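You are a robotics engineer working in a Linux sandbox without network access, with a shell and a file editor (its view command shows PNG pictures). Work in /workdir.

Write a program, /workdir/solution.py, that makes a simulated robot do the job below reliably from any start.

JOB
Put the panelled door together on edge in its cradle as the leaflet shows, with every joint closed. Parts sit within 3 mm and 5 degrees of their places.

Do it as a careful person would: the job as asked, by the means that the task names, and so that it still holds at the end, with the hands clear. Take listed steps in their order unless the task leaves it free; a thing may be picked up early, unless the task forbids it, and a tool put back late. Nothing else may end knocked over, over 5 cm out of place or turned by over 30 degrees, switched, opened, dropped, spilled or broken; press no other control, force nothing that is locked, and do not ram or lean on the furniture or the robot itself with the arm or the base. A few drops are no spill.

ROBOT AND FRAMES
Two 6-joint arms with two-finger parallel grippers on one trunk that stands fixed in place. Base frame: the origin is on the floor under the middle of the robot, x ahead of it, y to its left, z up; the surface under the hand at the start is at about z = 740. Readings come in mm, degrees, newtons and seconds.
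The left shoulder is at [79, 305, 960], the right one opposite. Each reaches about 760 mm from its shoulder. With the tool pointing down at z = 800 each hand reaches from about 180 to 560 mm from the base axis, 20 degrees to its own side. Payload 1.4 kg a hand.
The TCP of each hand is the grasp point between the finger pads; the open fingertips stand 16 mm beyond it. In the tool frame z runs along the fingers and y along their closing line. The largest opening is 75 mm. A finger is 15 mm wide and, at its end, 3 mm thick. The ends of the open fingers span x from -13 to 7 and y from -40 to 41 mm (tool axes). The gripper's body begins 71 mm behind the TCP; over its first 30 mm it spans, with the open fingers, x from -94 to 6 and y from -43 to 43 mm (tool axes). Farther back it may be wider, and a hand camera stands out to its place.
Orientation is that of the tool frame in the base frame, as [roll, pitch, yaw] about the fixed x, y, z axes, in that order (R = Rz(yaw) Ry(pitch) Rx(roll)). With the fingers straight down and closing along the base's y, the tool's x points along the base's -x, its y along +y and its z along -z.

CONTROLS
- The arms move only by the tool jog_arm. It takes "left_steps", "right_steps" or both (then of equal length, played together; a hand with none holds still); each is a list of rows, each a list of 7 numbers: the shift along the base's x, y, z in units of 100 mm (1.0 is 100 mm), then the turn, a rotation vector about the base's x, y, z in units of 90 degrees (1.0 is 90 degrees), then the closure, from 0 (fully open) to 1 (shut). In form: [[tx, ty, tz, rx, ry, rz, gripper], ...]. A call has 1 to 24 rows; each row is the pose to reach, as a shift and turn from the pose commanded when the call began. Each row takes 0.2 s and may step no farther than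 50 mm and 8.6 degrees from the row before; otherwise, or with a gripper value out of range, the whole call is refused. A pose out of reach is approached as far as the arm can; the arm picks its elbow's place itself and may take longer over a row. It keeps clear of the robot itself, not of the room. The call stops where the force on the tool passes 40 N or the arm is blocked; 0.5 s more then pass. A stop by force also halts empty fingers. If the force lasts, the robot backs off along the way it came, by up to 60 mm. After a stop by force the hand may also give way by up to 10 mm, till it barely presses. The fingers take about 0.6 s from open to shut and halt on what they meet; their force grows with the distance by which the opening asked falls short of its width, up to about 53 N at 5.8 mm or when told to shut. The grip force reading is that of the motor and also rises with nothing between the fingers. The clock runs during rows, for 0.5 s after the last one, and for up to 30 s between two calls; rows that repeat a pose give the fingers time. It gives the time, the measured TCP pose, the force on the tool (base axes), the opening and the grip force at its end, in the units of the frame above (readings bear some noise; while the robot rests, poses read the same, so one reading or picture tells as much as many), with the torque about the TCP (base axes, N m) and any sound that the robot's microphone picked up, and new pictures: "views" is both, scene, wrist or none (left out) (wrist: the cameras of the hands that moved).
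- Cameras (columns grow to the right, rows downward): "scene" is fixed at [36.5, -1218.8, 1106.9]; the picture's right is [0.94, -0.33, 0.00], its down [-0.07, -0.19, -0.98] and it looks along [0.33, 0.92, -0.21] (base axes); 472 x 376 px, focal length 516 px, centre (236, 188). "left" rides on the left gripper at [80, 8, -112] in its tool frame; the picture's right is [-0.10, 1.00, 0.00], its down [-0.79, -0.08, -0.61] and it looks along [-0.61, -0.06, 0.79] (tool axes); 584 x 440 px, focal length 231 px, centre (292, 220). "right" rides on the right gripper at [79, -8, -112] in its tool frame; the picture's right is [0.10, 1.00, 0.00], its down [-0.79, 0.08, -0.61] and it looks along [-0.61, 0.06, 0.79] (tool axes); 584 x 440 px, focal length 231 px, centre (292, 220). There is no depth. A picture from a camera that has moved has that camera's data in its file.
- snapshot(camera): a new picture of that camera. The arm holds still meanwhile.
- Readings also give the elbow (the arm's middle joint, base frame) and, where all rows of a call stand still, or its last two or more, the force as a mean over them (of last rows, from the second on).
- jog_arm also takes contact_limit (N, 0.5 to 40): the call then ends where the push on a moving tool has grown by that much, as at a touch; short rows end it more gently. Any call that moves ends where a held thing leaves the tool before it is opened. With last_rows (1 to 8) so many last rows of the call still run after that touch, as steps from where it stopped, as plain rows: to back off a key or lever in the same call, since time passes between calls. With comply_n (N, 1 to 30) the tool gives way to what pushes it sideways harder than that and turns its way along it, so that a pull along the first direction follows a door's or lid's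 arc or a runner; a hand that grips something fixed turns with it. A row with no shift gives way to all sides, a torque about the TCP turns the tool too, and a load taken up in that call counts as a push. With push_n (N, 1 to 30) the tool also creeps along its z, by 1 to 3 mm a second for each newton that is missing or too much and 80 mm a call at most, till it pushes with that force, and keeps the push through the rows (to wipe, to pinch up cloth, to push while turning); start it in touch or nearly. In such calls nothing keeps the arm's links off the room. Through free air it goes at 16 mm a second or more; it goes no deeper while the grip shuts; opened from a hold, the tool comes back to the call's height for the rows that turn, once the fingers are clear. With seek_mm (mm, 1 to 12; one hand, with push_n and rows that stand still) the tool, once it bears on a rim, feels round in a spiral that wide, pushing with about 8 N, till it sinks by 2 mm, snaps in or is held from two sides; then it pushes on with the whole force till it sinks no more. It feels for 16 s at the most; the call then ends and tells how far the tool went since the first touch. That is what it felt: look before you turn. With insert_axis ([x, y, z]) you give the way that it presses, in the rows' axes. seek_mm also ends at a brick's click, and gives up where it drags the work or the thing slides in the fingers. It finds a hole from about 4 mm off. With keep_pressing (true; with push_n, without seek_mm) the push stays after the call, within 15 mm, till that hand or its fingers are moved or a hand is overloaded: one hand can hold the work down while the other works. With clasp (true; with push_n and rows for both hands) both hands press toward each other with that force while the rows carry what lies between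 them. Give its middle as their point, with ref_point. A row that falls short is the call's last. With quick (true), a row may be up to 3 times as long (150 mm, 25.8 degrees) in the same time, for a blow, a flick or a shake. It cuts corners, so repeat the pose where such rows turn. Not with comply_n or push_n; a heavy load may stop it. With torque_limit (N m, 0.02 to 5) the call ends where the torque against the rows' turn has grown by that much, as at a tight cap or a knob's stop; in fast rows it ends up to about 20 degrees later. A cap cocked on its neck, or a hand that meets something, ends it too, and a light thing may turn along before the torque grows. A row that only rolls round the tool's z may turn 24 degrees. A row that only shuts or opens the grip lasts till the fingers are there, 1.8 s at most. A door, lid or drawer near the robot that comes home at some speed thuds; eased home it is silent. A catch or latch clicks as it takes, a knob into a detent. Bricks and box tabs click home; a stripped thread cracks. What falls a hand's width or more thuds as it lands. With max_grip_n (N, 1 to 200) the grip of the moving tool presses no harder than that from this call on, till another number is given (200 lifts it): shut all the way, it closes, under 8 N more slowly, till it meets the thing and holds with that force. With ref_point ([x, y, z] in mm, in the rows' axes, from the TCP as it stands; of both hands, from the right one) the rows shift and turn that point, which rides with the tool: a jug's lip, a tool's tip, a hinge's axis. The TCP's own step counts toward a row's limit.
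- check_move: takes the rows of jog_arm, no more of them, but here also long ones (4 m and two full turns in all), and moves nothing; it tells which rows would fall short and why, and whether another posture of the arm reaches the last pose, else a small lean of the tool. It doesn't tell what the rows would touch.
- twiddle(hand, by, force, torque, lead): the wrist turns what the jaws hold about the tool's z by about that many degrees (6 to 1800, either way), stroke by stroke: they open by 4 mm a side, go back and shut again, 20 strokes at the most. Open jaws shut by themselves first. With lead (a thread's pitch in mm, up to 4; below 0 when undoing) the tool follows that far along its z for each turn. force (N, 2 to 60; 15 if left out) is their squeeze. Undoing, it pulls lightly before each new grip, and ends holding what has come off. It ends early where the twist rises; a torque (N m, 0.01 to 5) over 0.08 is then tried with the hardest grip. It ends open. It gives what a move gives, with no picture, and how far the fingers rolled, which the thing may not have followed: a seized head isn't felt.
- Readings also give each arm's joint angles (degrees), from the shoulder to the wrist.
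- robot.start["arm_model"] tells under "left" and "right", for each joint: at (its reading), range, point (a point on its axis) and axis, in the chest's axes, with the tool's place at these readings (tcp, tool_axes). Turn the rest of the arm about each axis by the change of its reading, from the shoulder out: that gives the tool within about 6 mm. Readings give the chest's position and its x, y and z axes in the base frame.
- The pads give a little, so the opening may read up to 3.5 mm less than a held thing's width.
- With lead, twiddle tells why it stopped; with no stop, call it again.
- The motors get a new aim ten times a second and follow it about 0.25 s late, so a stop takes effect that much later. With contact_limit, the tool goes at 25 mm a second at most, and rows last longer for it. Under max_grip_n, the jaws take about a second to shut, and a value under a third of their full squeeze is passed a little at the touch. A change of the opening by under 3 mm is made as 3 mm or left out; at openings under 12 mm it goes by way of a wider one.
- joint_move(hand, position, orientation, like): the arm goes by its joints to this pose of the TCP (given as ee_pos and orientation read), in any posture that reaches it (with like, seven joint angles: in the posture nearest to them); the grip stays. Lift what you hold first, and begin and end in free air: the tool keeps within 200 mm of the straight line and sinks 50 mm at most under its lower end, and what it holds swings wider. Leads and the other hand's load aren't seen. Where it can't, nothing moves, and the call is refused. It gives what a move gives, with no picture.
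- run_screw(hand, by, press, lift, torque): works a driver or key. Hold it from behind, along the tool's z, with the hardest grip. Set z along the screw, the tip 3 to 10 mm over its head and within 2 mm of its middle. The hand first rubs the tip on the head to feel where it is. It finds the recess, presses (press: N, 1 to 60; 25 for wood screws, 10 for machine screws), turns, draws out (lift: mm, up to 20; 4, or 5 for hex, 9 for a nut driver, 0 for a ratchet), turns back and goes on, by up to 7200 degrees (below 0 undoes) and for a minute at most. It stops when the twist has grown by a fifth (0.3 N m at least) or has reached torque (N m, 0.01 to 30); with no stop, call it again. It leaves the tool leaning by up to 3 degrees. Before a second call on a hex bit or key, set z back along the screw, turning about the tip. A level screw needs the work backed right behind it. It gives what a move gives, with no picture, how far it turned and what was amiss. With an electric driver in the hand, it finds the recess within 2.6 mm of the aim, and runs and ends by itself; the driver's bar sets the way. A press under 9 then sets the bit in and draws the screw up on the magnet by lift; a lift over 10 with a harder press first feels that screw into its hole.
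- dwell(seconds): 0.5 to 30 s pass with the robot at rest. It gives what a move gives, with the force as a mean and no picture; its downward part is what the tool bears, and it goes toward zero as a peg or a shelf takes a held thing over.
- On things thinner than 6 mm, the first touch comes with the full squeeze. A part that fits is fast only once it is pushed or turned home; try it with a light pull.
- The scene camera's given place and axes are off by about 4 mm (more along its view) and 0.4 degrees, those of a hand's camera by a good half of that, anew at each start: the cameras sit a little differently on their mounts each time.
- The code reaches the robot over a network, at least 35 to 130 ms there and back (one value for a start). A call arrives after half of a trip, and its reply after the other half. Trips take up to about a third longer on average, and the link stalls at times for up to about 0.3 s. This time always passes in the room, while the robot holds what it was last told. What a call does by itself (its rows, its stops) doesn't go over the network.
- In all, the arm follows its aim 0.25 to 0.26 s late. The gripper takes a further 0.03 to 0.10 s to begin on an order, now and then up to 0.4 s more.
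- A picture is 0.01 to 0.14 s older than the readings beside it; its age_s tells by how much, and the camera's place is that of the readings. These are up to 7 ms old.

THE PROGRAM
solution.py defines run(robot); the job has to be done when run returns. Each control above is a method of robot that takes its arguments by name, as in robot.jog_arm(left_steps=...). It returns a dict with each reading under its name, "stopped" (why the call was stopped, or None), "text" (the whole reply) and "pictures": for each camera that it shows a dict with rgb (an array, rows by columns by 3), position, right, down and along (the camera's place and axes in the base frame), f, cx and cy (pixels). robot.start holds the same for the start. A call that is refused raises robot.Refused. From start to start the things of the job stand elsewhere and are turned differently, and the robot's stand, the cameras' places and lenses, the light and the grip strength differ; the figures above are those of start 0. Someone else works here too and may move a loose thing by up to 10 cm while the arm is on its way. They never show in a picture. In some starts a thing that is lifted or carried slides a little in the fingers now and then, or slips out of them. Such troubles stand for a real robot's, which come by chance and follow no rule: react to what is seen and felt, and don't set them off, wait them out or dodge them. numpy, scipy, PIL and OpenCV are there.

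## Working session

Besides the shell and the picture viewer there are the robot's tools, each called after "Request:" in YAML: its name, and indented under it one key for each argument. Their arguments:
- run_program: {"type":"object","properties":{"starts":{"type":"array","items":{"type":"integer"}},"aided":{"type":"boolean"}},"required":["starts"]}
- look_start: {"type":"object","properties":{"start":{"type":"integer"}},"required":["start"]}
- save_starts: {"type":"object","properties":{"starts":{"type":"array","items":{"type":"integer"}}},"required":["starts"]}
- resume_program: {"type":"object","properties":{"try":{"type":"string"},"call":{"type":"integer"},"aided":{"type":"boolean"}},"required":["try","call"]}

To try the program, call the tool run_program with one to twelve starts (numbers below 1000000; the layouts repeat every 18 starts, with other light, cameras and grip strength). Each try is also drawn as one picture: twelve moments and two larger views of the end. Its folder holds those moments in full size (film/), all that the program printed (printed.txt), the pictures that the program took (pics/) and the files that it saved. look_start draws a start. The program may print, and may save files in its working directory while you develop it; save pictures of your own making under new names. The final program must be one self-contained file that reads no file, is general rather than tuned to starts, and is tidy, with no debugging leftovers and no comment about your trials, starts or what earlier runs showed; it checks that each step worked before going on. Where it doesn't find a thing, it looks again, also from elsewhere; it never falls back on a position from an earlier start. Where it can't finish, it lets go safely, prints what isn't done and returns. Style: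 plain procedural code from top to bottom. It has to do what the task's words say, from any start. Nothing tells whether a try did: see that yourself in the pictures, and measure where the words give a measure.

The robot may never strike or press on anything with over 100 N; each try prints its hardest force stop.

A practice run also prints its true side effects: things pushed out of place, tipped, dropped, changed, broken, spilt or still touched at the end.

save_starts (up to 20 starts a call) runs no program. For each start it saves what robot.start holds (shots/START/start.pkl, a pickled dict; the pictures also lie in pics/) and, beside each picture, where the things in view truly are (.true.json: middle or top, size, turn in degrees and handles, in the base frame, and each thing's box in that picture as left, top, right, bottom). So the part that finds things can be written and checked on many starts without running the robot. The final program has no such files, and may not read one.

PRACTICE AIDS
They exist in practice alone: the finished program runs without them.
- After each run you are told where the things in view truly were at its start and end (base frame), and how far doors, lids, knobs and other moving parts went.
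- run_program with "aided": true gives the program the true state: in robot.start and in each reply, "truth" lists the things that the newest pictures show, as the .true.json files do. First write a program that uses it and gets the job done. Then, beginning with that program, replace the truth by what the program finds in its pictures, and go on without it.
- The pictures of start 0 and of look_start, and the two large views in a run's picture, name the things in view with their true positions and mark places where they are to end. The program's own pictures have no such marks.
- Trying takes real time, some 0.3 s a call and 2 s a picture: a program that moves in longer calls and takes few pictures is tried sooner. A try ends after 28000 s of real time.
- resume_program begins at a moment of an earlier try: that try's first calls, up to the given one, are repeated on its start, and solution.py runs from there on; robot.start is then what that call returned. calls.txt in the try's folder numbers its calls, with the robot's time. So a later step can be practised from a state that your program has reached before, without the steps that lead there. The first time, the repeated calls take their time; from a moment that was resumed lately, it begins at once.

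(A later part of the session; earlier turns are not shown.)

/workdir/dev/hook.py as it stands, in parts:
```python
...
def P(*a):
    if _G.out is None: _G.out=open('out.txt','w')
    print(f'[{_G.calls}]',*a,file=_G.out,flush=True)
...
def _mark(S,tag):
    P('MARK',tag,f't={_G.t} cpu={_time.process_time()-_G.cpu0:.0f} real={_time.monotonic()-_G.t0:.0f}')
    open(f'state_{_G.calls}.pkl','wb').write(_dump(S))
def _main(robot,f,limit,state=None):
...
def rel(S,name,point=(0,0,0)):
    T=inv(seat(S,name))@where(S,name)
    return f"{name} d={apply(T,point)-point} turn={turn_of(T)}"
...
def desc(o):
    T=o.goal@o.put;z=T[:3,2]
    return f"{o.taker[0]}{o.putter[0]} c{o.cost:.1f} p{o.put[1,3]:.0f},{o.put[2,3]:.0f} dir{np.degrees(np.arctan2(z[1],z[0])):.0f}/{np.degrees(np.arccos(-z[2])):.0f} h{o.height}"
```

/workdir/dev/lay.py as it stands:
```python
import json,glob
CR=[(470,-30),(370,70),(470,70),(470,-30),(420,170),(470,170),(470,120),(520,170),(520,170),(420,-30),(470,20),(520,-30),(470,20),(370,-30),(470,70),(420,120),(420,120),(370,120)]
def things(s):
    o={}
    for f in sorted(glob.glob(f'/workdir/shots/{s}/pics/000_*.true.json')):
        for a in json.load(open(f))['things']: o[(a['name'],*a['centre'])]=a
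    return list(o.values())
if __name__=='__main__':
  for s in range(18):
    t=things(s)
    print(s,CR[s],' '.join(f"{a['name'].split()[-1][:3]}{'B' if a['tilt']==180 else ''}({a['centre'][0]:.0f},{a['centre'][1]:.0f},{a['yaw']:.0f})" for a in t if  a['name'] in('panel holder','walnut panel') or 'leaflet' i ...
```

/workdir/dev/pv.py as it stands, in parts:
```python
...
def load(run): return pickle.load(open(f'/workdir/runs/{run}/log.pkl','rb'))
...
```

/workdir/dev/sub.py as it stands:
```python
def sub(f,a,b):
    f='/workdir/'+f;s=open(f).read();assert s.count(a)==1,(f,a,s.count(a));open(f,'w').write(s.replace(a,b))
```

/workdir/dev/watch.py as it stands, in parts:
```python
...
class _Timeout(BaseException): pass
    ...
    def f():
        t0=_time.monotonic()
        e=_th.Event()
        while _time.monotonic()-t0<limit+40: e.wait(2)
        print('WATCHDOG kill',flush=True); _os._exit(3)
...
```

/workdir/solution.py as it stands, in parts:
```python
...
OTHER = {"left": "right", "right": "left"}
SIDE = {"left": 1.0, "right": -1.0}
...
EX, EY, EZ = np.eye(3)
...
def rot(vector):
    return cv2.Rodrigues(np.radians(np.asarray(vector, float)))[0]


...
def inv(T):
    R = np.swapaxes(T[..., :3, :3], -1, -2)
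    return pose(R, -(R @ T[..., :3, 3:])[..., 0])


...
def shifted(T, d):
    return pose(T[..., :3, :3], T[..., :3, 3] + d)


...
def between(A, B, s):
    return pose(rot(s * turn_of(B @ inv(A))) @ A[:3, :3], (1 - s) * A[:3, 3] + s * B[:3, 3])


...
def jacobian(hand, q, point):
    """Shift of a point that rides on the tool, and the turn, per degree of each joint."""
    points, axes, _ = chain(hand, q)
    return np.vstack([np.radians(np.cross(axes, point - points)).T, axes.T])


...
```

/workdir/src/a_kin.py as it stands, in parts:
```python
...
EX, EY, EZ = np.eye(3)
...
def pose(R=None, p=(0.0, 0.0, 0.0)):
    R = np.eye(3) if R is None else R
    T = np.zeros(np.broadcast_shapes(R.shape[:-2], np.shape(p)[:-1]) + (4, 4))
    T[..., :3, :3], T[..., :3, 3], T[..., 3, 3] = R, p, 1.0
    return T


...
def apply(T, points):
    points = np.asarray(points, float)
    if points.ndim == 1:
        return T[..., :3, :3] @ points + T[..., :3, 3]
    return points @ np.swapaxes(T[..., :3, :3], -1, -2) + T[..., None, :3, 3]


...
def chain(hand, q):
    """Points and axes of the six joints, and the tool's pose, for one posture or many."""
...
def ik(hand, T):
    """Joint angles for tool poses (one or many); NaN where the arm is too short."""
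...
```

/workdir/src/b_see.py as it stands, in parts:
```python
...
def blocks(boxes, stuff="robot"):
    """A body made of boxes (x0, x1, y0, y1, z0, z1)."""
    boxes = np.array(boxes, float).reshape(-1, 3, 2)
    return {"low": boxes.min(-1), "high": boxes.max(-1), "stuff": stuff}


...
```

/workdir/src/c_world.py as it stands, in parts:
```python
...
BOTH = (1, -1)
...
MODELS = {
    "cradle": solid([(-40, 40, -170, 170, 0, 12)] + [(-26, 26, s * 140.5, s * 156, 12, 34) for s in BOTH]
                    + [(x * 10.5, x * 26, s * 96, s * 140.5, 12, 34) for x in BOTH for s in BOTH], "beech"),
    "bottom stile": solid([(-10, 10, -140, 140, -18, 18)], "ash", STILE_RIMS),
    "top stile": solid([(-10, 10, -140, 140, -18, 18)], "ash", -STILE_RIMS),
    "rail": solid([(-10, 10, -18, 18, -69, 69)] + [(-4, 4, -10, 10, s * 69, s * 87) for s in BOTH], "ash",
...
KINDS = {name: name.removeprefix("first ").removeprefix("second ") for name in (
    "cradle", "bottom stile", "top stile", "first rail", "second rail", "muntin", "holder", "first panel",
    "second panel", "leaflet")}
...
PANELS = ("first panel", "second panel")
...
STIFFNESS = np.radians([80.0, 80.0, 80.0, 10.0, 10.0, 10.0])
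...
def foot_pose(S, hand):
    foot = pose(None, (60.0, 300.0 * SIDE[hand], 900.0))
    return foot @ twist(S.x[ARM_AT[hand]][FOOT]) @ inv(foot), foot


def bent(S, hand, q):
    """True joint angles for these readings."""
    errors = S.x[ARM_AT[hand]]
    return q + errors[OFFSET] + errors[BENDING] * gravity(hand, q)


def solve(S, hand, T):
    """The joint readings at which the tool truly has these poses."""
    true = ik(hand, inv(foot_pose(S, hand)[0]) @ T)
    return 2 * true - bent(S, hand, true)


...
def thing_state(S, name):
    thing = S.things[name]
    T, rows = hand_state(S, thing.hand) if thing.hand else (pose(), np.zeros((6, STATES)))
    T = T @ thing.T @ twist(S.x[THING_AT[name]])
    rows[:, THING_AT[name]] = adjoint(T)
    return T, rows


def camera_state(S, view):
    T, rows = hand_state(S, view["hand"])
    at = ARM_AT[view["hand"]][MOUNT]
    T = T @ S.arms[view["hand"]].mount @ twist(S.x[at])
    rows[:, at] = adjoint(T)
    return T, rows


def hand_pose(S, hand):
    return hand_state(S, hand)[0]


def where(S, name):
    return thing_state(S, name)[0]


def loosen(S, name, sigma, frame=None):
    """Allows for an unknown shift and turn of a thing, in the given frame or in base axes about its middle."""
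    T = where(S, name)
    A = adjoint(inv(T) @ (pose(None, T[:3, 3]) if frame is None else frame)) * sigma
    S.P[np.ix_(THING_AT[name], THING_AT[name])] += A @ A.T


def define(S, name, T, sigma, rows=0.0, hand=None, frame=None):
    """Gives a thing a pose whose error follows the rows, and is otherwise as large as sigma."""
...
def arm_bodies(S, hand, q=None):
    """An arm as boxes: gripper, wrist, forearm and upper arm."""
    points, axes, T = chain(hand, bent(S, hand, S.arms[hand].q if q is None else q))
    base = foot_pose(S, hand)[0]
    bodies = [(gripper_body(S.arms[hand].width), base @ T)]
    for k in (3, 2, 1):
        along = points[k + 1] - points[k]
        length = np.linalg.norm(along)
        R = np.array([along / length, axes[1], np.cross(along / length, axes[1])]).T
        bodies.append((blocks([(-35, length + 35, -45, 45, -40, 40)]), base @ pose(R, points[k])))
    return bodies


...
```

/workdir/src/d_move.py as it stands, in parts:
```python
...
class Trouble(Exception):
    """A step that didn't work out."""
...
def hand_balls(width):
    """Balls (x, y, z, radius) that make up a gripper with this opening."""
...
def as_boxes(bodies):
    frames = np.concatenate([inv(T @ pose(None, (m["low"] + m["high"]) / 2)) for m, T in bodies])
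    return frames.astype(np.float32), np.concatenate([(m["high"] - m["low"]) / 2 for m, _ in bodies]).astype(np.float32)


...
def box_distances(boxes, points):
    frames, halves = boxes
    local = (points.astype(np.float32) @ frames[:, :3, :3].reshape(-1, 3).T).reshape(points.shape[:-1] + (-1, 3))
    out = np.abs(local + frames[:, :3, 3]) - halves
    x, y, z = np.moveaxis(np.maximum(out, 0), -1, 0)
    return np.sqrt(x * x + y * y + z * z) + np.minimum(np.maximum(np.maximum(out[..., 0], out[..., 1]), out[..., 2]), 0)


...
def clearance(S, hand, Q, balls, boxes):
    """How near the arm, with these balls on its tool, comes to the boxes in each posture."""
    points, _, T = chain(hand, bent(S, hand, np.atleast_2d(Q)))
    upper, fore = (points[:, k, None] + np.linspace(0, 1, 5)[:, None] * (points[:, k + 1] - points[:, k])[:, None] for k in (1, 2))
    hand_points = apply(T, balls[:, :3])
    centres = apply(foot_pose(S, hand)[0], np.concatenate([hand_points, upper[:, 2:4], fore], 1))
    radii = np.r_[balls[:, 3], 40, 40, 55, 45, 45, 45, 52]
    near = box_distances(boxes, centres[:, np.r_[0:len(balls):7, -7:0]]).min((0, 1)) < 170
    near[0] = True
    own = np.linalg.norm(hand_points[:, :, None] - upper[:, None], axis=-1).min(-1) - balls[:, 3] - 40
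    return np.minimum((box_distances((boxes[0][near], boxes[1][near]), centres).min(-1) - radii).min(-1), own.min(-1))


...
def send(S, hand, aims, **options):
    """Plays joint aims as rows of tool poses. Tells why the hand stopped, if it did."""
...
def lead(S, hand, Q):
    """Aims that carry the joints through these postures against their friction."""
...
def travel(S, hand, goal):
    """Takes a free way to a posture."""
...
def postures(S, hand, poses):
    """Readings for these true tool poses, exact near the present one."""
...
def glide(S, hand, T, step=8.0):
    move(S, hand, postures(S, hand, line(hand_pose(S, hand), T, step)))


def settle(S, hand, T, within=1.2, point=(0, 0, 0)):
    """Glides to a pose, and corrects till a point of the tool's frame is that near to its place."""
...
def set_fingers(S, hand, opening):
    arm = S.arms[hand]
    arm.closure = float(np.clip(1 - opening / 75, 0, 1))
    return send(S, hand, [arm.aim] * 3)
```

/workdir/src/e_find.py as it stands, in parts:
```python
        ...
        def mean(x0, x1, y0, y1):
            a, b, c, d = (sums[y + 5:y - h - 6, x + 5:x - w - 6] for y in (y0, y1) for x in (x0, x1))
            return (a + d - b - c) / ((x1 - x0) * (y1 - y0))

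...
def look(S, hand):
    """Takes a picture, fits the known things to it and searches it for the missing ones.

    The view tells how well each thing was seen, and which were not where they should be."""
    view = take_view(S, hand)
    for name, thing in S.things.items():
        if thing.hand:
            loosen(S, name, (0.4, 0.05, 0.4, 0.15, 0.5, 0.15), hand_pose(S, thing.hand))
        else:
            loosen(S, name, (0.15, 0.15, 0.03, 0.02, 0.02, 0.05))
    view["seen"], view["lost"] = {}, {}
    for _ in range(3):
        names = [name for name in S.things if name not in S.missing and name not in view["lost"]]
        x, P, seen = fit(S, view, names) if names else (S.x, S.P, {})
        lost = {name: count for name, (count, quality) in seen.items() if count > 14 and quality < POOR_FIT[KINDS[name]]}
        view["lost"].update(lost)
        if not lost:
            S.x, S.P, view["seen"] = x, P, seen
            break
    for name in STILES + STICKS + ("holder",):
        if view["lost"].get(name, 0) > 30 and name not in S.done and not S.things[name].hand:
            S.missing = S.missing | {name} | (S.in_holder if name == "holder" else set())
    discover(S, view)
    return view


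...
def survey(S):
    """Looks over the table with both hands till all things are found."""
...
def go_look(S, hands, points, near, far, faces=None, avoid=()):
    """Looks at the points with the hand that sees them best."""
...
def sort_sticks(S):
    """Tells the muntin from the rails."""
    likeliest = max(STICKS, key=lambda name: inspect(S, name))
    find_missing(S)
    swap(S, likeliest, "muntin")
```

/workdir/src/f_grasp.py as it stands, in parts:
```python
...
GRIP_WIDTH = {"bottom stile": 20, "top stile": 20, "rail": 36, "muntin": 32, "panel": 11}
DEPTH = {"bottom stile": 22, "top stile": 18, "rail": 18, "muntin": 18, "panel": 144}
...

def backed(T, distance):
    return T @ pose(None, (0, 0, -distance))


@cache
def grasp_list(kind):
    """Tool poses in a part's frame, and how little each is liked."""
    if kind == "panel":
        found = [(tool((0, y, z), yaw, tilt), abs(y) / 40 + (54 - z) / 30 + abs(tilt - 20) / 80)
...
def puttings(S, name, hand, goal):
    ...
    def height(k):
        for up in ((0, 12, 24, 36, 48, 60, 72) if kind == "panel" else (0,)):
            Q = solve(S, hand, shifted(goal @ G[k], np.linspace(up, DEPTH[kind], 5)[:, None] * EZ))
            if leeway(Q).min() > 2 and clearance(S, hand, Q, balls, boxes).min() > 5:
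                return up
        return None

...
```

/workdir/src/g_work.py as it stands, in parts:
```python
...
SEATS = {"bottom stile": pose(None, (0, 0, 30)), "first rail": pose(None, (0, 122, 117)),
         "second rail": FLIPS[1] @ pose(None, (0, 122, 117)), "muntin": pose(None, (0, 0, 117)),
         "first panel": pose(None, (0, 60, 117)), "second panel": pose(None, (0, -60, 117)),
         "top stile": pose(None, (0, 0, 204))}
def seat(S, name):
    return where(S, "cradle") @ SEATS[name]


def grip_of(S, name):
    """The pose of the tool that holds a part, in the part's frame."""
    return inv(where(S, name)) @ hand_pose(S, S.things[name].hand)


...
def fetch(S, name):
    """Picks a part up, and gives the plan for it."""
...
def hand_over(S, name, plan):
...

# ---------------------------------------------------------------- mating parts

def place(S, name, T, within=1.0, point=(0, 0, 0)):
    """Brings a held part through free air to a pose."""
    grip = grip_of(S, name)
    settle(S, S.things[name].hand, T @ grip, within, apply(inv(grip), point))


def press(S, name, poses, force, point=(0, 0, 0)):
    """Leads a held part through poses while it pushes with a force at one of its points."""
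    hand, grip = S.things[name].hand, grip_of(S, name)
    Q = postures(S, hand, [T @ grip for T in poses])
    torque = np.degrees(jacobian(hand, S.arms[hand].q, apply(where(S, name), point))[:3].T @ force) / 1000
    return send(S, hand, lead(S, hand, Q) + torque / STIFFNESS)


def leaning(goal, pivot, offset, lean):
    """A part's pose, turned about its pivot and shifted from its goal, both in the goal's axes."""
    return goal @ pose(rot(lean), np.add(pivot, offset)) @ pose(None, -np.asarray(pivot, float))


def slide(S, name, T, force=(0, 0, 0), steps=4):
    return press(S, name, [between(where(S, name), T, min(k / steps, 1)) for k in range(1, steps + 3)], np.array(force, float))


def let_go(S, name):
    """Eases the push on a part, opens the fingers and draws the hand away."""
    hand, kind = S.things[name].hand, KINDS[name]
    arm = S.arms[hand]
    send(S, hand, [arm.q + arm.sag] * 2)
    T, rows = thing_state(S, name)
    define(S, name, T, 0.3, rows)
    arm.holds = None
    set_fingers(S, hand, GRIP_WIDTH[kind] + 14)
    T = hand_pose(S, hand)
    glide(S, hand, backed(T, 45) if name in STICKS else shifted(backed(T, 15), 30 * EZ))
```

```bash
cd /workdir; cat > dev/t12.py <<'E'
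exec(open('/workdir/dev/base.py').read())
import re
D=pickle.load(open('runs/017_start11/probe.pkl','rb'))
stand=as_boxes([(blocks([(-150,155,-460,460,600,865)]),pose())])
def feat(T):
    q=ik('right',T);p,_,_=chain('right',q)
    seg=lambda a,b:a+np.linspace(0,1,20)[:,None]*(b-a)
    up,fo=seg(p[1],p[2]),seg(p[2],p[3]);b=hand_balls(50);hp=apply(T,b[:,:3])
    cam=b[:,0]>40
    d=box_distances(stand,hp)[:,0]-b[:,3]
    lb=lambda X:np.hypot(X[:,0]-60,X[:,1]-300)[X[:,2]<1040].min(initial=999)
    return np.array([np.hypot(up[:,0],up[:,1]).min(),np.hypot(*p[2,:2]),np.hypot(fo[:,0],fo[:,1]).min(),d[cam].min(),d[~cam].min(),lb(np.array([p[3],p[4]])),*p[4]]).round()
ok=[]
for k,ql,Ts,t in D:
    m=re.search(r'\(row (\d+): ([^;]*); short by ([\d.]+)',t)
    if not m: ok+=[feat(T) for T in Ts[8:]];continue
    r=int(m[1]);ok+=[feat(T) for T in Ts[8:r-1]]
    print(k,r,m[2][-14:],m[3],feat(Ts[r-1]))
ok=np.array(ok);print(len(ok));print(np.sort(ok,0)[:6])
E
python3 dev/t12.py
```

```text
0 21 e robot's body 11.0 [128. 128. 112. -11.  11. 158. 144. 165. 924.]
1 19 e robot's body 10.0 [ 293.  293.  230.  -10.   53.  446.  185. -128.  961.]
2 23 e robot's body 10.0 [ 297.  311.  266.   26.   -1.  496.  206. -174.  973.]
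1 20  the other arm 10.0 [106. 106. 100.  -5. -13. 128. 128. 191. 901.]
2 22 e robot's body 13.0 [ 254.  254.  254.   17.   -6.  743.  160. -436.  992.]
1 23 e robot's body 6.0 [222. 222. 182.  -7.  24. 380. 149. -70. 937.]
2 22 e robot's body 11.0 [239. 239. 191.  60.  -5. 355. 201. -26. 998.]
1 22 e robot's body 14.0 [ 96.  96.  82.   5. -15. 141.  93. 158. 901.]
2 18 e robot's body 13.0 [201. 201. 187. -17.  32. 304. 234.  51. 955.]
0 21 e robot's body 5.0 [171. 171. 155. -14.  32. 231. 206. 121. 959.]
1 12 e robot's body 4.0 [140. 140. 139.  48. -10. 183. 192. 173. 870.]
2 22 e robot's body 9.0 [ 300.  300.  300.   24.    0.  642.  217. -322.  967.]
0 21 e robot's body 10.0 [199. 199. 133. -18.  70. 262. 151.  55. 997.]
1 22 e robot's body 4.0 [192. 192. 110.  22.  -3. 303. 110.   2. 928.]
0 20 e robot's body 7.0 [192. 192. 159. -15.  45. 252. 202.  92. 994.]
2 23 e robot's body 15.0 [ 297.  339.  273.   67.   -4.  512.  195. -194. 1020.]
2 15 e robot's body 9.0 [250. 250. 240.  -7.  91. 413. 264. -59. 960.]
1 13 e robot's body 9.0 [153. 153. 153.  87.  21. 201. 223. 181. 878.]
1 12 e robot's body 8.0 [169. 169. 169.  76.  30. 247. 233. 124. 833.]
1 11 e robot's body 10.0 [166. 166. 166.  96.  26. 242. 228. 127. 874.]
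1 12 e robot's body 11.0 [143. 143. 143.  83.  16. 171. 218. 234. 878.]
0 20 e robot's body 11.0 [133. 133. 105. -13.  66. 147. 132. 172. 979.]
1 14 e robot's body 10.0 [164. 164. 164. 111.  24. 237. 226. 132. 864.]
1 20 e robot's body 5.0 [ 276.  276.  238.   -8.   40.  456.  180. -140.  950.]
2 23 e robot's body 15.0 [ 276.  276.  276.   28.   -7.  661.  196. -347.  990.]
1 17 e robot's body 3.0 [228. 228. 177.  -3.  47. 342. 186. -18. 955.]
2 22 e robot's body 5.0 [ 287.  287.  287.   80.   -0.  735.  205. -420. 1012.]
1 22 e robot's body 10.0 [135. 135. 115. -11.  18. 171. 145. 152. 931.]
2 21 e robot's body 12.0 [234. 234. 181.  -3.  -5. 356. 183. -34. 964.]
1 19 e robot's body 6.0 [241. 241. 174.  -8.  74. 336. 183. -13. 983.]
0 21 e robot's body 8.0 [137. 137. 130. -13.  74. 156. 184. 205. 983.]
1 22 e robot's body 11.0 [190. 190. 162.   5. -24. 356. 150. -45. 889.]
2 22 e robot's body 13.0 [ 297.  323.  271.    1.    7.  509.  196. -190.  976.]
1 14 e robot's body 7.0 [199. 199. 196.  76.   6. 362. 206. -31. 882.]
2 20 e robot's body 5.0 [234. 234. 194. -13.   1. 361. 203. -31. 953.]
0 18 e robot's body 4.0 [163. 163. 123.  -5.  46. 240. 143.  75. 959.]
1 14 e robot's body 4.0 [197. 197. 197. 119.  37. 327. 240.  26. 867.]
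2 20 e robot's body 12.0 [195. 195. 165.  18.  -3. 278. 200.  60. 983.]
1 22 e robot's body 6.0 [186. 186. 145. -14.   7. 317. 146.  -5. 920.]
0 20 e robot's body 7.0 [167. 167. 110. -16.  77. 200. 130. 113. 998.]
2 21 e robot's body 12.0 [ 251.  251.  251.    4.  -11.  737.  162. -430.  987.]
1 19 e robot's body 7.0 [120. 120. 104. -18.  -2. 148. 131. 170. 911.]
2 16 e robot's body 8.0 [ 271.  271.  261.  -15.   87.  458.  266. -109.  957.]
1 12 e robot's body 7.0 [196. 196. 196. 116.  32. 328. 235.  22. 869.]
2 20 e robot's body 15.0 [ 298.  298.  298.   38.   -5.  718.  207. -403.  978.]
2 18 e robot's body 7.0 [ 283.  283.  231.    8.    1.  435.  208. -109.  975.]
1 21  the other arm 14.0 [105. 105.  98.  46.  18. 124. 123. 191. 957.]
2 21 e robot's body 7.0 [ 301.  333.  294.   38.   -2.  549.  188. -234. 1018.]
1 21 e robot's body 12.0 [162. 162. 136. -17.  71. 206. 176. 130. 982.]
2 18 e robot's body 10.0 [ 302.  313.  298.   60.   36.  549.  238. -219. 1011.]
1 21 e robot's body 11.0 [101. 101.  88.   4. -16. 146. 103. 146. 900.]
2 22 e robot's body 13.0 [ 301.  351.  292.    6.   35.  545.  189. -230.  998.]
0 21 e robot's body 7.0 [103. 103.  98.  -7.   8.  97. 129. 232. 921.]
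1 8 e robot's body 6.0 [162. 162. 162.  91.  25. 231. 225. 139. 884.]
2 24 e robot's body 10.0 [214. 214. 183.  -2.  -2. 326. 207.   9. 962.]
1 17 e robot's body 13.0 [179. 179. 136. -12.  40. 254. 159.  66. 953.]
2 14 e robot's body 12.0 [ 269.  269.  255.  -15.   90.  449.  256. -104.  959.]
0 18 e robot's body 6.0 [156. 156. 121.  -8.  43. 217. 145. 100. 956.]
1 21 e robot's body 5.0 [140. 140. 134.  -7.  38. 179. 183. 170. 946.]
1 10 e robot's body 4.0 [182. 182. 181.  86.  33. 285. 235.  75. 857.]
2 22 e robot's body 12.0 [ 214.  214.  139.   36.   -4.  287.  153.   29. 1013.]
1 22 e robot's body 12.0 [169. 169. 127. -14.  15. 276. 138.  36. 928.]
2 24 e robot's body 10.0 [ 293.  360.  236.   27.   -4.  486.  153. -177. 1011.]
1 19 e robot's body 6.0 [181. 181. 146.  -1. -21. 341. 133. -33. 892.]
1 8 e robot's body 11.0 [174. 174. 173.  89.  22. 271. 225.  85. 859.]
2 18 e robot's body 7.0 [188. 188. 161.  22.   2. 264. 200.  76. 989.]
1 21 e robot's body 7.0 [123. 123. 112.  -7.  14. 144. 147. 185. 927.]
2 18 e robot's body 8.0 [270. 270. 242. -18.  63. 431. 240. -91. 971.]
1 11 e robot's body 11.0 [158. 158. 158.  70.  23. 215. 226. 163. 851.]
2 23 e robot's body 6.0 [ 304.  305.  304.   39.    2.  605.  205. -287.  991.]
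1462
[[ 104.  104.   83.  -14.  -23.  105.   96. -484.  833.]
 [ 108.  108.   89.  -12.  -21.  114.  105. -484.  833.]
 [ 109.  109.   90.  -12.  -21.  124.  105. -484.  833.]
 [ 111.  111.   93.  -12.  -18.  132.  106. -484.  851.]
 [ 111.  111.   96.  -12.  -18.  132.  108. -484.  851.]
 [ 112.  112.   96.  -11.  -14.  133.  113. -484.  857.]]
```

```bash
cd /workdir; cat >> dev/t12.py <<'E'
print()
def fr(T):
    q=ik('right',T);p,a,_=chain('right',q);u=(p[4]-p[3])/74;n=a[1];v=np.cross(u,n);z=T[:3,2];y0=np.cross(v,z)
    return p,np.array([u,n,v]),np.array([z,y0,v]),q
for k,ql,Ts,t in D:
    m=re.search(r'\(row (\d+): ([^;]*); short by ([\d.]+)',t)
    if not m: continue
    r=int(m[1]);f=feat(Ts[r-1])
    if min(f[3],f[4])>12:
        p,A,B,q=fr(Ts[r-1]);print(r,m[3],p[3].round(),p[4].round(),(A@-EX).round(2),(B@-EX).round(2),q.round(),Ts[r-1][:3,3].round(),Ts[r-1][:3,0])
E
python3 dev/t12.py | tail -20
```

```text
[[ 104.  104.   83.  -14.  -23.  105.   96. -484.  833.]
 [ 108.  108.   89.  -12.  -21.  114.  105. -484.  833.]
 [ 109.  109.   90.  -12.  -21.  124.  105. -484.  833.]
 [ 111.  111.   93.  -12.  -18.  132.  106. -484.  851.]
 [ 111.  111.   96.  -12.  -18.  132.  108. -484.  851.]
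 [ 112.  112.   96.  -11.  -14.  133.  113. -484.  857.]]

13 9.0 [199. 111. 879.] [223. 181. 878.] [-0.32  0.95 -0.  ] [-1.  0. -0.] [ 71.  67.  84. -60. 161.   1.] [389. 181. 834.] [-0.  0. -1.]
12 8.0 [205.  56. 828.] [233. 124. 833.] [-0.38  0.93  0.03] [-0.99  0.16  0.03] [ 68.  70.  97. -80. 148.  87.] [390. 194. 839.] [-0.16  0.99 -0.  ]
11 10.0 [201.  58. 869.] [228. 127. 874.] [-0.37  0.93  0.02] [-1.    0.07  0.02] [ 68.  62. 100. -76. 154.  -3.] [395. 139. 834.] [ 0.03  0.   -1.  ]
12 11.0 [197. 163. 878.] [218. 234. 878.] [-0.28  0.96  0.  ] [-1.  0.  0.] [ 74.  76.  63. -49. 163. -90.] [384. 190. 879.] [ 0. -1. -0.]
14 10.0 [200.  63. 873.] [226. 132. 864.] [-0.36  0.93 -0.05] [-0.99 -0.16 -0.05] [ 69.  62.  99. -64. 168.  97.] [397. 148. 859.] [ 0.16  0.99 -0.  ]
14 4.0 [204. -38. 876.] [240.  26. 867.] [-0.48  0.88 -0.06] [-0.99  0.12 -0.06] [ 61.  53. 125. -81. 144. -85.] [410.   2. 856.] [ 0.12 -0.99 -0.  ]
12 7.0 [200. -42. 880.] [235.  22. 869.] [-0.47  0.88 -0.07] [-0.99 -0.12 -0.07] [ 62.  52. 127. -79. 159.  98.] [405.  44. 859.] [ 0.13  0.99 -0.  ]
21 14.0 [ 123.  193. 1031.] [123. 191. 957.] [ 0.    0.99 -0.13] [-0.86  0.49 -0.13] [ 83.  61.  55.  65. 150.   2.] [260. 126. 874.] [-0.15 -0.99 -0.  ]
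18 10.0 [ 229. -223. 1084.] [ 238. -219. 1011.] [-0.13  0.41 -0.9 ] [-0.13  0.42 -0.9 ] [ 24. -10. 147.  35.  90.  -3.] [ 221. -228.  840.] [-0.88 -0.45 -0.14]
8 6.0 [199.  70. 880.] [225. 139. 884.] [-0.35  0.94  0.02] [-1.   -0.09  0.02] [ 69.  61.  98. -72. 164.  -3.] [391. 124. 843.] [ 0.02 -0.   -1.  ]
10 4.0 [205.  10. 876.] [235.  75. 857.] [-0.41  0.91 -0.11] [-0.99 -0.08 -0.11] [ 65.  56. 113. -65. 160. -76.] [396.  14. 843.] [-0.1  -0.99 -0.  ]
8 11.0 [196.  18. 869.] [225.  85. 859.] [-0.39  0.92 -0.05] [-1.    0.   -0.05] [ 67.  58. 112. -72. 157. -83.] [391.  41. 850.] [-0. -1. -0.]
11 11.0 [202.  95. 869.] [226. 163. 851.] [-0.33  0.94 -0.08] [-0.99 -0.13 -0.08] [ 70.  66.  89. -51. 169. -77.] [384.  95. 844.] [-0.15 -0.99 -0.  ]
```

View /workdir/runs/016_start35/film.png

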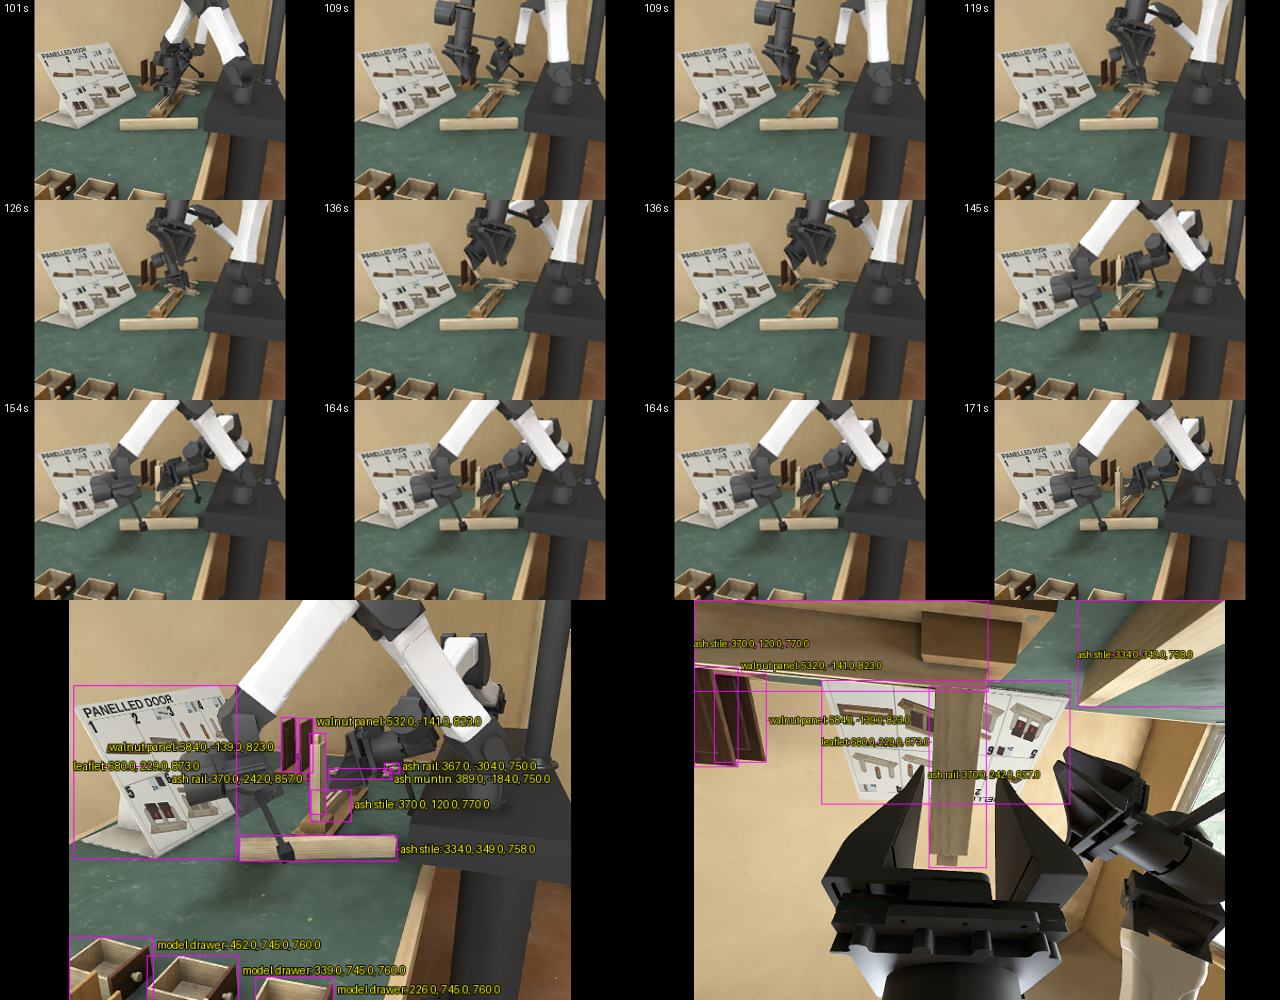

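```bash
cd /workdir
python3 - <<'E'
exec(open('dev/sub.py').read())
sub('src/d_move.py','''    points, _, T = chain(hand, bent(S, hand, np.atleast_2d(Q)))''','''    points, axes, T = chain(hand, bent(S, hand, np.atleast_2d(Q)))''')
sub('src/d_move.py','''    centres = apply(foot_pose(S, hand)[0], np.concatenate([hand_points, upper[:, 2:4], fore], 1))
    radii = np.r_[balls[:, 3], 40, 40, 55, 45, 45, 45, 52]
    near = box_distances(boxes, centres[:, np.r_[0:len(balls):7, -7:0]]).min((0, 1)) < 170
''','''    motor = points[:, 4:5] + 42 * SIDE[hand] * axes[:, 4:5]
    centres = apply(foot_pose(S, hand)[0], np.concatenate([hand_points, upper[:, 2:4], fore, motor], 1))
    radii = np.r_[balls[:, 3], 40, 40, 55, 45, 45, 45, 52, 36]
    near = box_distances(boxes, centres[:, np.r_[0:len(balls):7, -8:0]]).min((0, 1)) < 170
''')
sub('src/c_world.py',"(-35, length + 35, -45, 45, -40, 40)","(-35, length + 35, -45, 45, -40, 72 if k == 3 else 40)")
sub('src/f_grasp.py','''def backed(T, distance):
    return T @ pose(None, (0, 0, -distance))
''','''def backed(T, distance):
    return T @ pose(None, (0, 0, -distance))


def withdrawn(kind, T):
    """Where a hand goes that has let go of a part in the door."""
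    return backed(T, 28) if kind in ("rail", "muntin") else shifted(backed(T, 15), 30 * EZ)
''')
sub('src/f_grasp.py','''            Q = solve(S, hand, shifted(goal @ G[k], np.linspace(up, DEPTH[kind], 5)[:, None] * EZ))
''','''            T = shifted(goal @ G[k], np.linspace(up, DEPTH[kind], 5)[:, None] * EZ)
            Q = solve(S, hand, np.array([*T, withdrawn(kind, T[0])]))
''')
sub('src/e_find.py','''        else:
            loosen(S, name, (0.15, 0.15, 0.03, 0.02, 0.02, 0.05))''','''        elif name != "cradle" and name not in S.done:
            loosen(S, name, (0.15, 0.15, 0.03, 0.02, 0.02, 0.05))''')
s=open('src/g_work.py').read()
s=s[:s.index('# ---------------------------------------------------------------- mating parts')]+'''# ---------------------------------------------------------------- mating parts

def foot_of(name):
    """The middle of a part's lower end."""
    return MODELS[KINDS[name]]["low"].min(0) * EZ


def offset(S, name, point):
    """How far a point of a part is from its place, in the door's axes."""
    return where(S, "cradle")[:3, :3].T @ (apply(where(S, name), point) - apply(seat(S, name), point))


def raised(S, name, up, aside=(0, 0)):
    return shifted(seat(S, name), where(S, "cradle")[:3, :3] @ (*aside, up))


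def leaning(goal, pivot, shift, lean):
    """A part's pose, turned about its pivot and shifted from its goal, both in the goal's axes."""
    return goal @ pose(rot(lean), np.add(pivot, shift)) @ pose(None, -np.asarray(pivot, float))


def place(S, name, T, within=1.0, point=(0, 0, 0)):
    """Brings a held part through free air to a pose."""
    grip = grip_of(S, name)
    settle(S, S.things[name].hand, T @ grip, within, apply(inv(grip), point))


def press(S, name, poses, force, point):
    """Leads a held part through poses while it pushes with a force at one of its points."""
    hand, grip = S.things[name].hand, grip_of(S, name)
    Q = postures(S, hand, [T @ grip for T in poses])
    torque = np.degrees(np.asarray(force, float) @ jacobian(hand, S.arms[hand].q, apply(where(S, name), point))[:3]) / 1000
    return send(S, hand, lead(S, hand, Q) + torque / STIFFNESS)


def slide(S, name, T, force=(0, 0, 0), steps=4, point=(0, 0, 0)):
    return press(S, name, [between(where(S, name), T, min(k / steps, 1)) for k in range(1, steps + 3)], force, point)


def bring(S, name, plan):
    """Carries a part to over its seat, and sets the other hand to watch. Gives the hands whose cameras see it."""
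    hand, kind = plan.putter, KINDS[name]
    grip, half = grip_of(S, name), MODELS[kind]["high"][0, 1]
    travel(S, hand, solve(S, hand, raised(S, name, DEPTH[kind] + 24) @ grip))
    loosen(S, name, (2, 0.1, 2, 0.3, 2, 0.3), hand_pose(S, hand))
    look(S, hand)
    points = apply(raised(S, name, DEPTH[kind]), foot_of(name) + np.array(
        [(x, y, z) for x in (-11, 11) for y in (-half, 0, half) for z in (-8, 2, 25)]))
    across = np.cross(EZ, points.mean(0) - camera_state(S, {"hand": hand})[0][:3, 3])
    faces = 0.9 * np.outer(BOTH, across / np.linalg.norm(across)) + 0.44 * EZ
    later = [body for up in (plan.height, DEPTH[kind]) for body in arm_bodies(S, hand, solve(S, hand, raised(S, name, up) @ grip))]
    try:
        go_look(S, [OTHER[hand]], points, 130 + half / 3, 330, faces, later)
    except NoWay:
        return [hand]
    return [hand, OTHER[hand]]


def watch(S, eyes):
    for hand in eyes:
        look(S, hand)


def cradle_stile(S, name, eyes):
    """Leads the stile into the cradle, which has no chamfer: one edge first, against an end and a side, then upright."""
    corner = np.array([10, 140, -18])

    def at(roll, pitch, x, y, z):
        return leaning(seat(S, name), corner, (0.5 - x, 0.5 - y, z), (-pitch, roll, 0))

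    for up in (28, 25):
        place(S, name, at(14, 2, 4, 6, up), 1, corner)
        watch(S, eyes)
    for T, force, steps in (((14, 2, 4, 6, 18), (0, 0, 0), 4), ((14, 2, 4, -2, 18), (0, 2, 0), 4), ((14, 0, 4, -2, 18), (0, 2, 0), 4),
                            ((14, 0, -2, -1, 17), (3, 1, 0), 4), ((0, 0, -1, 0, 11), (2, 0, -2), 8), ((0, 0, 0.5, 0.5, -1), (0, 0, -6), 6)):
        slide(S, name, at(*T), force, steps)


def enter(S, name, eyes):
    """Sets a part's lower end into the mortises or grooves under it. Tells whether it has gone in."""
    depth, foot = DEPTH[KINDS[name]], foot_of(name)
    for up in (8, 4):
        place(S, name, raised(S, name, depth + up), 0.8, foot)
        watch(S, eyes)
    push = np.zeros(2)
    for _ in range(4):
        slide(S, name, raised(S, name, depth - 3), (*push, -2), point=foot)
        watch(S, eyes)
        off = offset(S, name, foot)
        if off[2] < depth - 4:
            return True
        push = -2 * off[:2] / np.linalg.norm(off[:2])
    return False


def let_go(S, name):
    """Eases the push on a part, opens the fingers and draws the hand away."""
    hand, kind = S.things[name].hand, KINDS[name]
    arm = S.arms[hand]
    send(S, hand, [arm.q + arm.sag] * 2)
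    T, rows = thing_state(S, name)
    define(S, name, T, 0.3, rows)
    arm.holds = None
    set_fingers(S, hand, GRIP_WIDTH[kind] + 14)
    glide(S, hand, withdrawn(kind, hand_pose(S, hand)))


def put_in(S, name, plan):
    eyes = bring(S, name, plan)
    if name == "bottom stile":
        cradle_stile(S, name, eyes)
    else:
        if not any(enter(S, name, eyes) for _ in range(4)):
            raise Trouble(f"the {name} doesn't go in")
        if name in PANELS:
            for up in np.linspace(DEPTH["panel"], plan.height, 5)[1:-1]:
                slide(S, name, raised(S, name, up), (0, 0, -0.5), 6)
                watch(S, eyes)
        slide(S, name, raised(S, name, plan.height - 1), (0, 0, -1 if plan.height else -6), 6)
    watch(S, eyes)
    let_go(S, name)
    define(S, name, seat(S, name), (0.3, 0.3, 0.3, 0.1, 0.2, 0.1), thing_state(S, "cradle")[1])
    S.done.append(name)
    watch(S, eyes)
'''
open('src/g_work.py','w').write(s)
E
cat >> dev/hook.py <<'E'
def _wrap(n,after):
    f=globals()[n]
    def g(S,*a,**k):
        r=f(S,*a,**k);after(S,r,*a,**k);return r
    globals()[n]=g
def _held(S): return ' | '.join(rel(S,a.holds,foot_of(a.holds))+' '+force(S,h) for h,a in S.arms.items() if a.holds)
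_wrap('place',lambda S,r,*a,**k:P('place',_held(S)))
_wrap('press',lambda S,r,n,ps,F,p,**k:P('press',np.array(F,float).reshape(-1,3)[-1],_held(S)))
_wrap('watch',lambda S,r,*a,**k:P('   watch',_held(S)))
_wrap('plan_part',lambda S,r,n,*a,**k:P('plan',n,desc(r) if r else None))
_wrap('hold',lambda S,r,n,h,*a,**k:P('hold',n,h,force(S,h)))
E
cat > dev/ex10.py <<'E'
def _ex(S):
    _G.verbose=0
    if S.arms['left'].holds=='bottom stile':
        let_go(S,'bottom stile');S.done.append('bottom stile');look(S,'left');P(rel(S,'bottom stile'))
    if S.missing: survey(S);_mark(S,'survey');sort_sticks(S);_mark(S,'sorted')
    for name in SEATS:
        if name in S.done: continue
        if not S.things[name].hand: S.plan=fetch(S,name);_mark(S,'fetched '+name)
        plan=S.plan
        if S.things[name].hand!=plan.putter: hand_over(S,name,plan);_mark(S,'handed')
        put_in(S,name,plan);_mark(S,'done '+name)
def run(robot): _main(robot,_ex,900,_STATE)
E
python3 dev/build.py ex10 010_start35 73;  python3 -m py_compile solution.py
```

```text
(no output)
```

Request:
resume_program:
  try: "010_start35"
  call: 73

```text
start 35: the program ran to its end; ended at 215 s after 102 calls; force stops 0; side effects: none; picture: runs/018_start35/film.png
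truly, at the start (base frame, mm): ash stile middle [325.0, 594.0, 758.0], turned -154.0 degrees; ash stile middle [334.0, 349.0, 758.0], turned 21.0 degrees; ash rail middle [344.0, -100.0, 750.0], turned -99.0 degrees; ash rail middle [367.0, -304.0, 750.0], turned -125.0 degrees; ash muntin middle [389.0, -184.0, 750.0], turned -78.0 degrees; walnut panel middle [532.0, -141.0, 823.0], turned -88.0 degrees; walnut panel middle [584.0, -139.0, 823.0], turned -88.0 degrees; leaflet middle [680.0, 229.0, 873.0], turned -96.0 degrees
truly, at the end (base frame, mm): ash stile middle [370.0, 120.0, 770.0], turned 90.0 degrees; ash stile middle [334.0, 349.0, 758.0], turned 21.0 degrees; ash rail middle [370.0, 241.0, 857.0], turned -90.0 degrees; ash rail middle [367.0, -304.0, 750.0], turned -125.0 degrees; ash muntin middle [389.0, -184.0, 750.0], turned -78.0 degrees; walnut panel middle [532.0, -141.0, 823.0], turned -88.0 degrees; walnut panel middle [584.0, -139.0, 823.0], turned -88.0 degrees; leaflet middle [680.0, 229.0, 873.0], turned -96.0 degrees; model drawer middle [452.0, 745.0, 760.0], turned -93.0 degrees; model drawer middle [339.0, 745.0, 760.0], turned -90.0 degrees; model drawer middle [226.0, 745.0, 760.0], turned -87.0 degrees
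EXC NoWay('there is no free way for the left hand')
```

```bash
cd /workdir; cat > dev/o.sh <<'E'
#!/bin/bash
# o.sh RUNPREFIX [from call] : out.txt without looks
for f in /workdir/runs/$1*/out.txt; do echo "== $f"; awk -v a=${2:-0} -v b=${3:-99999} '{ if (match($0,/^\[[0-9]+\]/)) n=substr($0,2,RLENGTH-2)+0; if (n>=a && n<=b) print }' $f | grep -v -E '\^\^|~~|^ +File "solution.py", line [0-9]+, in (g|_main|_ex)$' | ( [ -n "$LOOK" ] && cat || grep -v '\] look' ) | cut -c1-${W:-170}; done
E
chmod +x dev/o.sh; dev/o.sh 018 90
```

```text
== /workdir/runs/018_start35/out.txt
[92] hold first rail right F=[ 1.59 -0.44  3.44] w=35.6
[94] MARK fetched first rail t=133.4 cpu=1 real=12
[105] place first rail d=[-0.63 -2.57 20.49] turn=[-0.52  0.15 -0.14] F=[ 1.55  5.94 -1.57] w=35.6
[107]    watch first rail d=[-0.74 -1.14 20.92] turn=[-0.27  0.09  0.11] F=[ 1.55  5.94 -1.57] w=35.6
[112] place first rail d=[ 0.4   2.46 21.98] turn=[ 0.67 -0.19  0.04] F=[-0.24  1.52  1.07] w=35.6
[114]    watch first rail d=[-0.44  3.67 22.74] turn=[ 0.88 -0.11  0.26] F=[-0.24  1.52  1.07] w=35.6
[115] press [ 0.  0. -2.] first rail d=[ 0.24  1.82 17.59] turn=[ 0.48 -0.39  0.05] F=[-0.49  3.71  4.24] w=35.6
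[117]    watch first rail d=[-1.28  3.05 18.26] turn=[ 0.66 -0.36  0.12] F=[-0.49  3.71  4.24] w=35.6
[118] press [ 0.78 -1.84 -2.  ] first rail d=[ 0.62 -2.28 16.63] turn=[-0.87 -0.45 -0.1 ] F=[-2.93 -7.51  2.14] w=35.6
[120]    watch first rail d=[-0.1  -1.53 16.95] turn=[-0.68 -0.48  0.09] F=[-2.93 -7.51  2.14] w=35.6
[121] press [ 0.14  2.   -2.  ] first rail d=[ 0.24 -0.15 16.59] turn=[-0.44 -0.38  0.17] F=[-2.47 -7.01  2.89] w=35.6
[123]    watch first rail d=[-0.3   0.03 16.19] turn=[-0.4  -0.15  0.31] F=[-2.47 -7.01  2.89] w=35.6
[124] press [ 1.99 -0.19 -2.  ] first rail d=[ 1.5  -1.47 14.39] turn=[-0.6   0.03 -0.05] F=[ -4.15 -11.04   1.6 ] w=35.6
[126]    watch first rail d=[ 0.67  0.15 14.74] turn=[-0.24 -0.02  0.1 ] F=[ -4.15 -11.04   1.6 ] w=35.6
[131] place first rail d=[ 0.32  0.12 27.64] turn=[ 0.07  0.02 -0.07] F=[ 0.28 -3.63 -0.75] w=35.6
[133]    watch first rail d=[ 0.75  0.35 26.99] turn=[ 0.2  -0.16 -0.01] F=[ 0.28 -3.63 -0.75] w=35.6
[138] place first rail d=[ 0.95  1.24 22.49] turn=[-0.02 -0.06 -0.  ] F=[-0.37 -3.66 -2.71] w=35.6
[140]    watch first rail d=[ 0.03  1.48 22.13] turn=[-0.03 -0.02  0.11] F=[-0.37 -3.66 -2.71] w=35.6
[141] press [ 0.  0. -2.] first rail d=[-2.36  1.01 18.03] turn=[0.01 0.5  0.71] F=[ 2.01 10.83  1.28] w=35.6
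[143]    watch first rail d=[-2.29  1.71 18.5 ] turn=[0.2  0.51 0.74] F=[ 2.01 10.83  1.28] w=35.6
[144] press [ 1.6 -1.2 -2. ] first rail d=[ 1.65 -4.49 18.52] turn=[-0.72  0.19 -0.07] F=[-1.77 -3.03  1.84] w=35.6
[146]    watch first rail d=[-1.11 -2.72 18.22] turn=[-0.55  0.05  0.19] F=[-1.77 -3.03  1.84] w=35.6
[147] press [ 0.76  1.85 -2.  ] first rail d=[-0.46  0.76 16.81] turn=[ 0.4  -0.01 -0.24] F=[ -2.34 -13.14   0.98] w=35.6
[149]    watch first rail d=[-0.39  0.46 17.  ] turn=[ 0.39 -0.08 -0.13] F=[ -2.34 -13.14   0.98] w=35.6
[150] press [ 1.29 -1.53 -2.  ] first rail d=[ 1.83 -2.71 15.35] turn=[-0.08  0.04 -0.44] F=[-0.91 -0.33  0.98] w=35.6
[152]    watch first rail d=[-0.5  -1.31 15.14] turn=[-0.   -0.04 -0.19] F=[-0.91 -0.33  0.98] w=35.6
[155] place first rail d=[-0.03 -0.4  25.36] turn=[-0.    0.02 -0.06] F=[ 0.35 -1.73 -3.23] w=35.6
[157]    watch first rail d=[-0.77  0.2  24.69] turn=[0.07 0.06 0.03] F=[ 0.35 -1.73 -3.23] w=35.6
[162] place first rail d=[-0.32 -0.86 18.94] turn=[-0.16  0.05  0.13] F=[-0.02  3.02  0.7 ] w=35.6
[164]    watch first rail d=[-0.86 -0.1  18.98] turn=[-0.16  0.03  0.37] F=[-0.02  3.02  0.7 ] w=35.6
[165] press [ 0.  0. -2.] first rail d=[ 0.14 -1.66 11.4 ] turn=[-0.26  0.03 -0.19] F=[-1.17 -9.93  0.97] w=35.6
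[167]    watch first rail d=[-0.52 -1.17 11.51] turn=[-0.09  0.02 -0.12] F=[-1.17 -9.93  0.97] w=35.6
[168] press [ 0.  0. -6.] first rail d=[ 1.43 -2.01  0.1 ] turn=[-0.32 -0.85 -0.38] F=[-0.96 -0.9   7.25] w=35.6
[170]    watch first rail d=[-0.21 -1.01  0.76] turn=[-0.21 -0.76 -0.09] F=[-0.96 -0.9   7.25] w=35.6
[175]    watch 
[175] MARK done first rail t=214.7 cpu=4 real=70
[175] plan second rail rl c5.5 p-0,25 dir0/60 h0
[175] Traceback (most recent call last):
    try: f(S)
    if not S.things[name].hand: S.plan=fetch(S,name);_mark(S,'fetched '+name)
  File "solution.py", line 1246, in fetch
    park(S, OTHER[hand])
  File "solution.py", line 927, in park
    travel(S, hand, solve(S, hand, tool((235, SIDE[hand] * 490, 1020), SIDE[hand] * 48, 15)))
  File "solution.py", line 712, in travel
    for q in route(S, hand, goal):
  File "solution.py", line 664, in route
    raise NoWay(f"there is no free way for the {hand} hand")
<run_path>.NoWay: there is no free way for the left hand

[175] MARK end t=214.7 cpu=5 real=72
```

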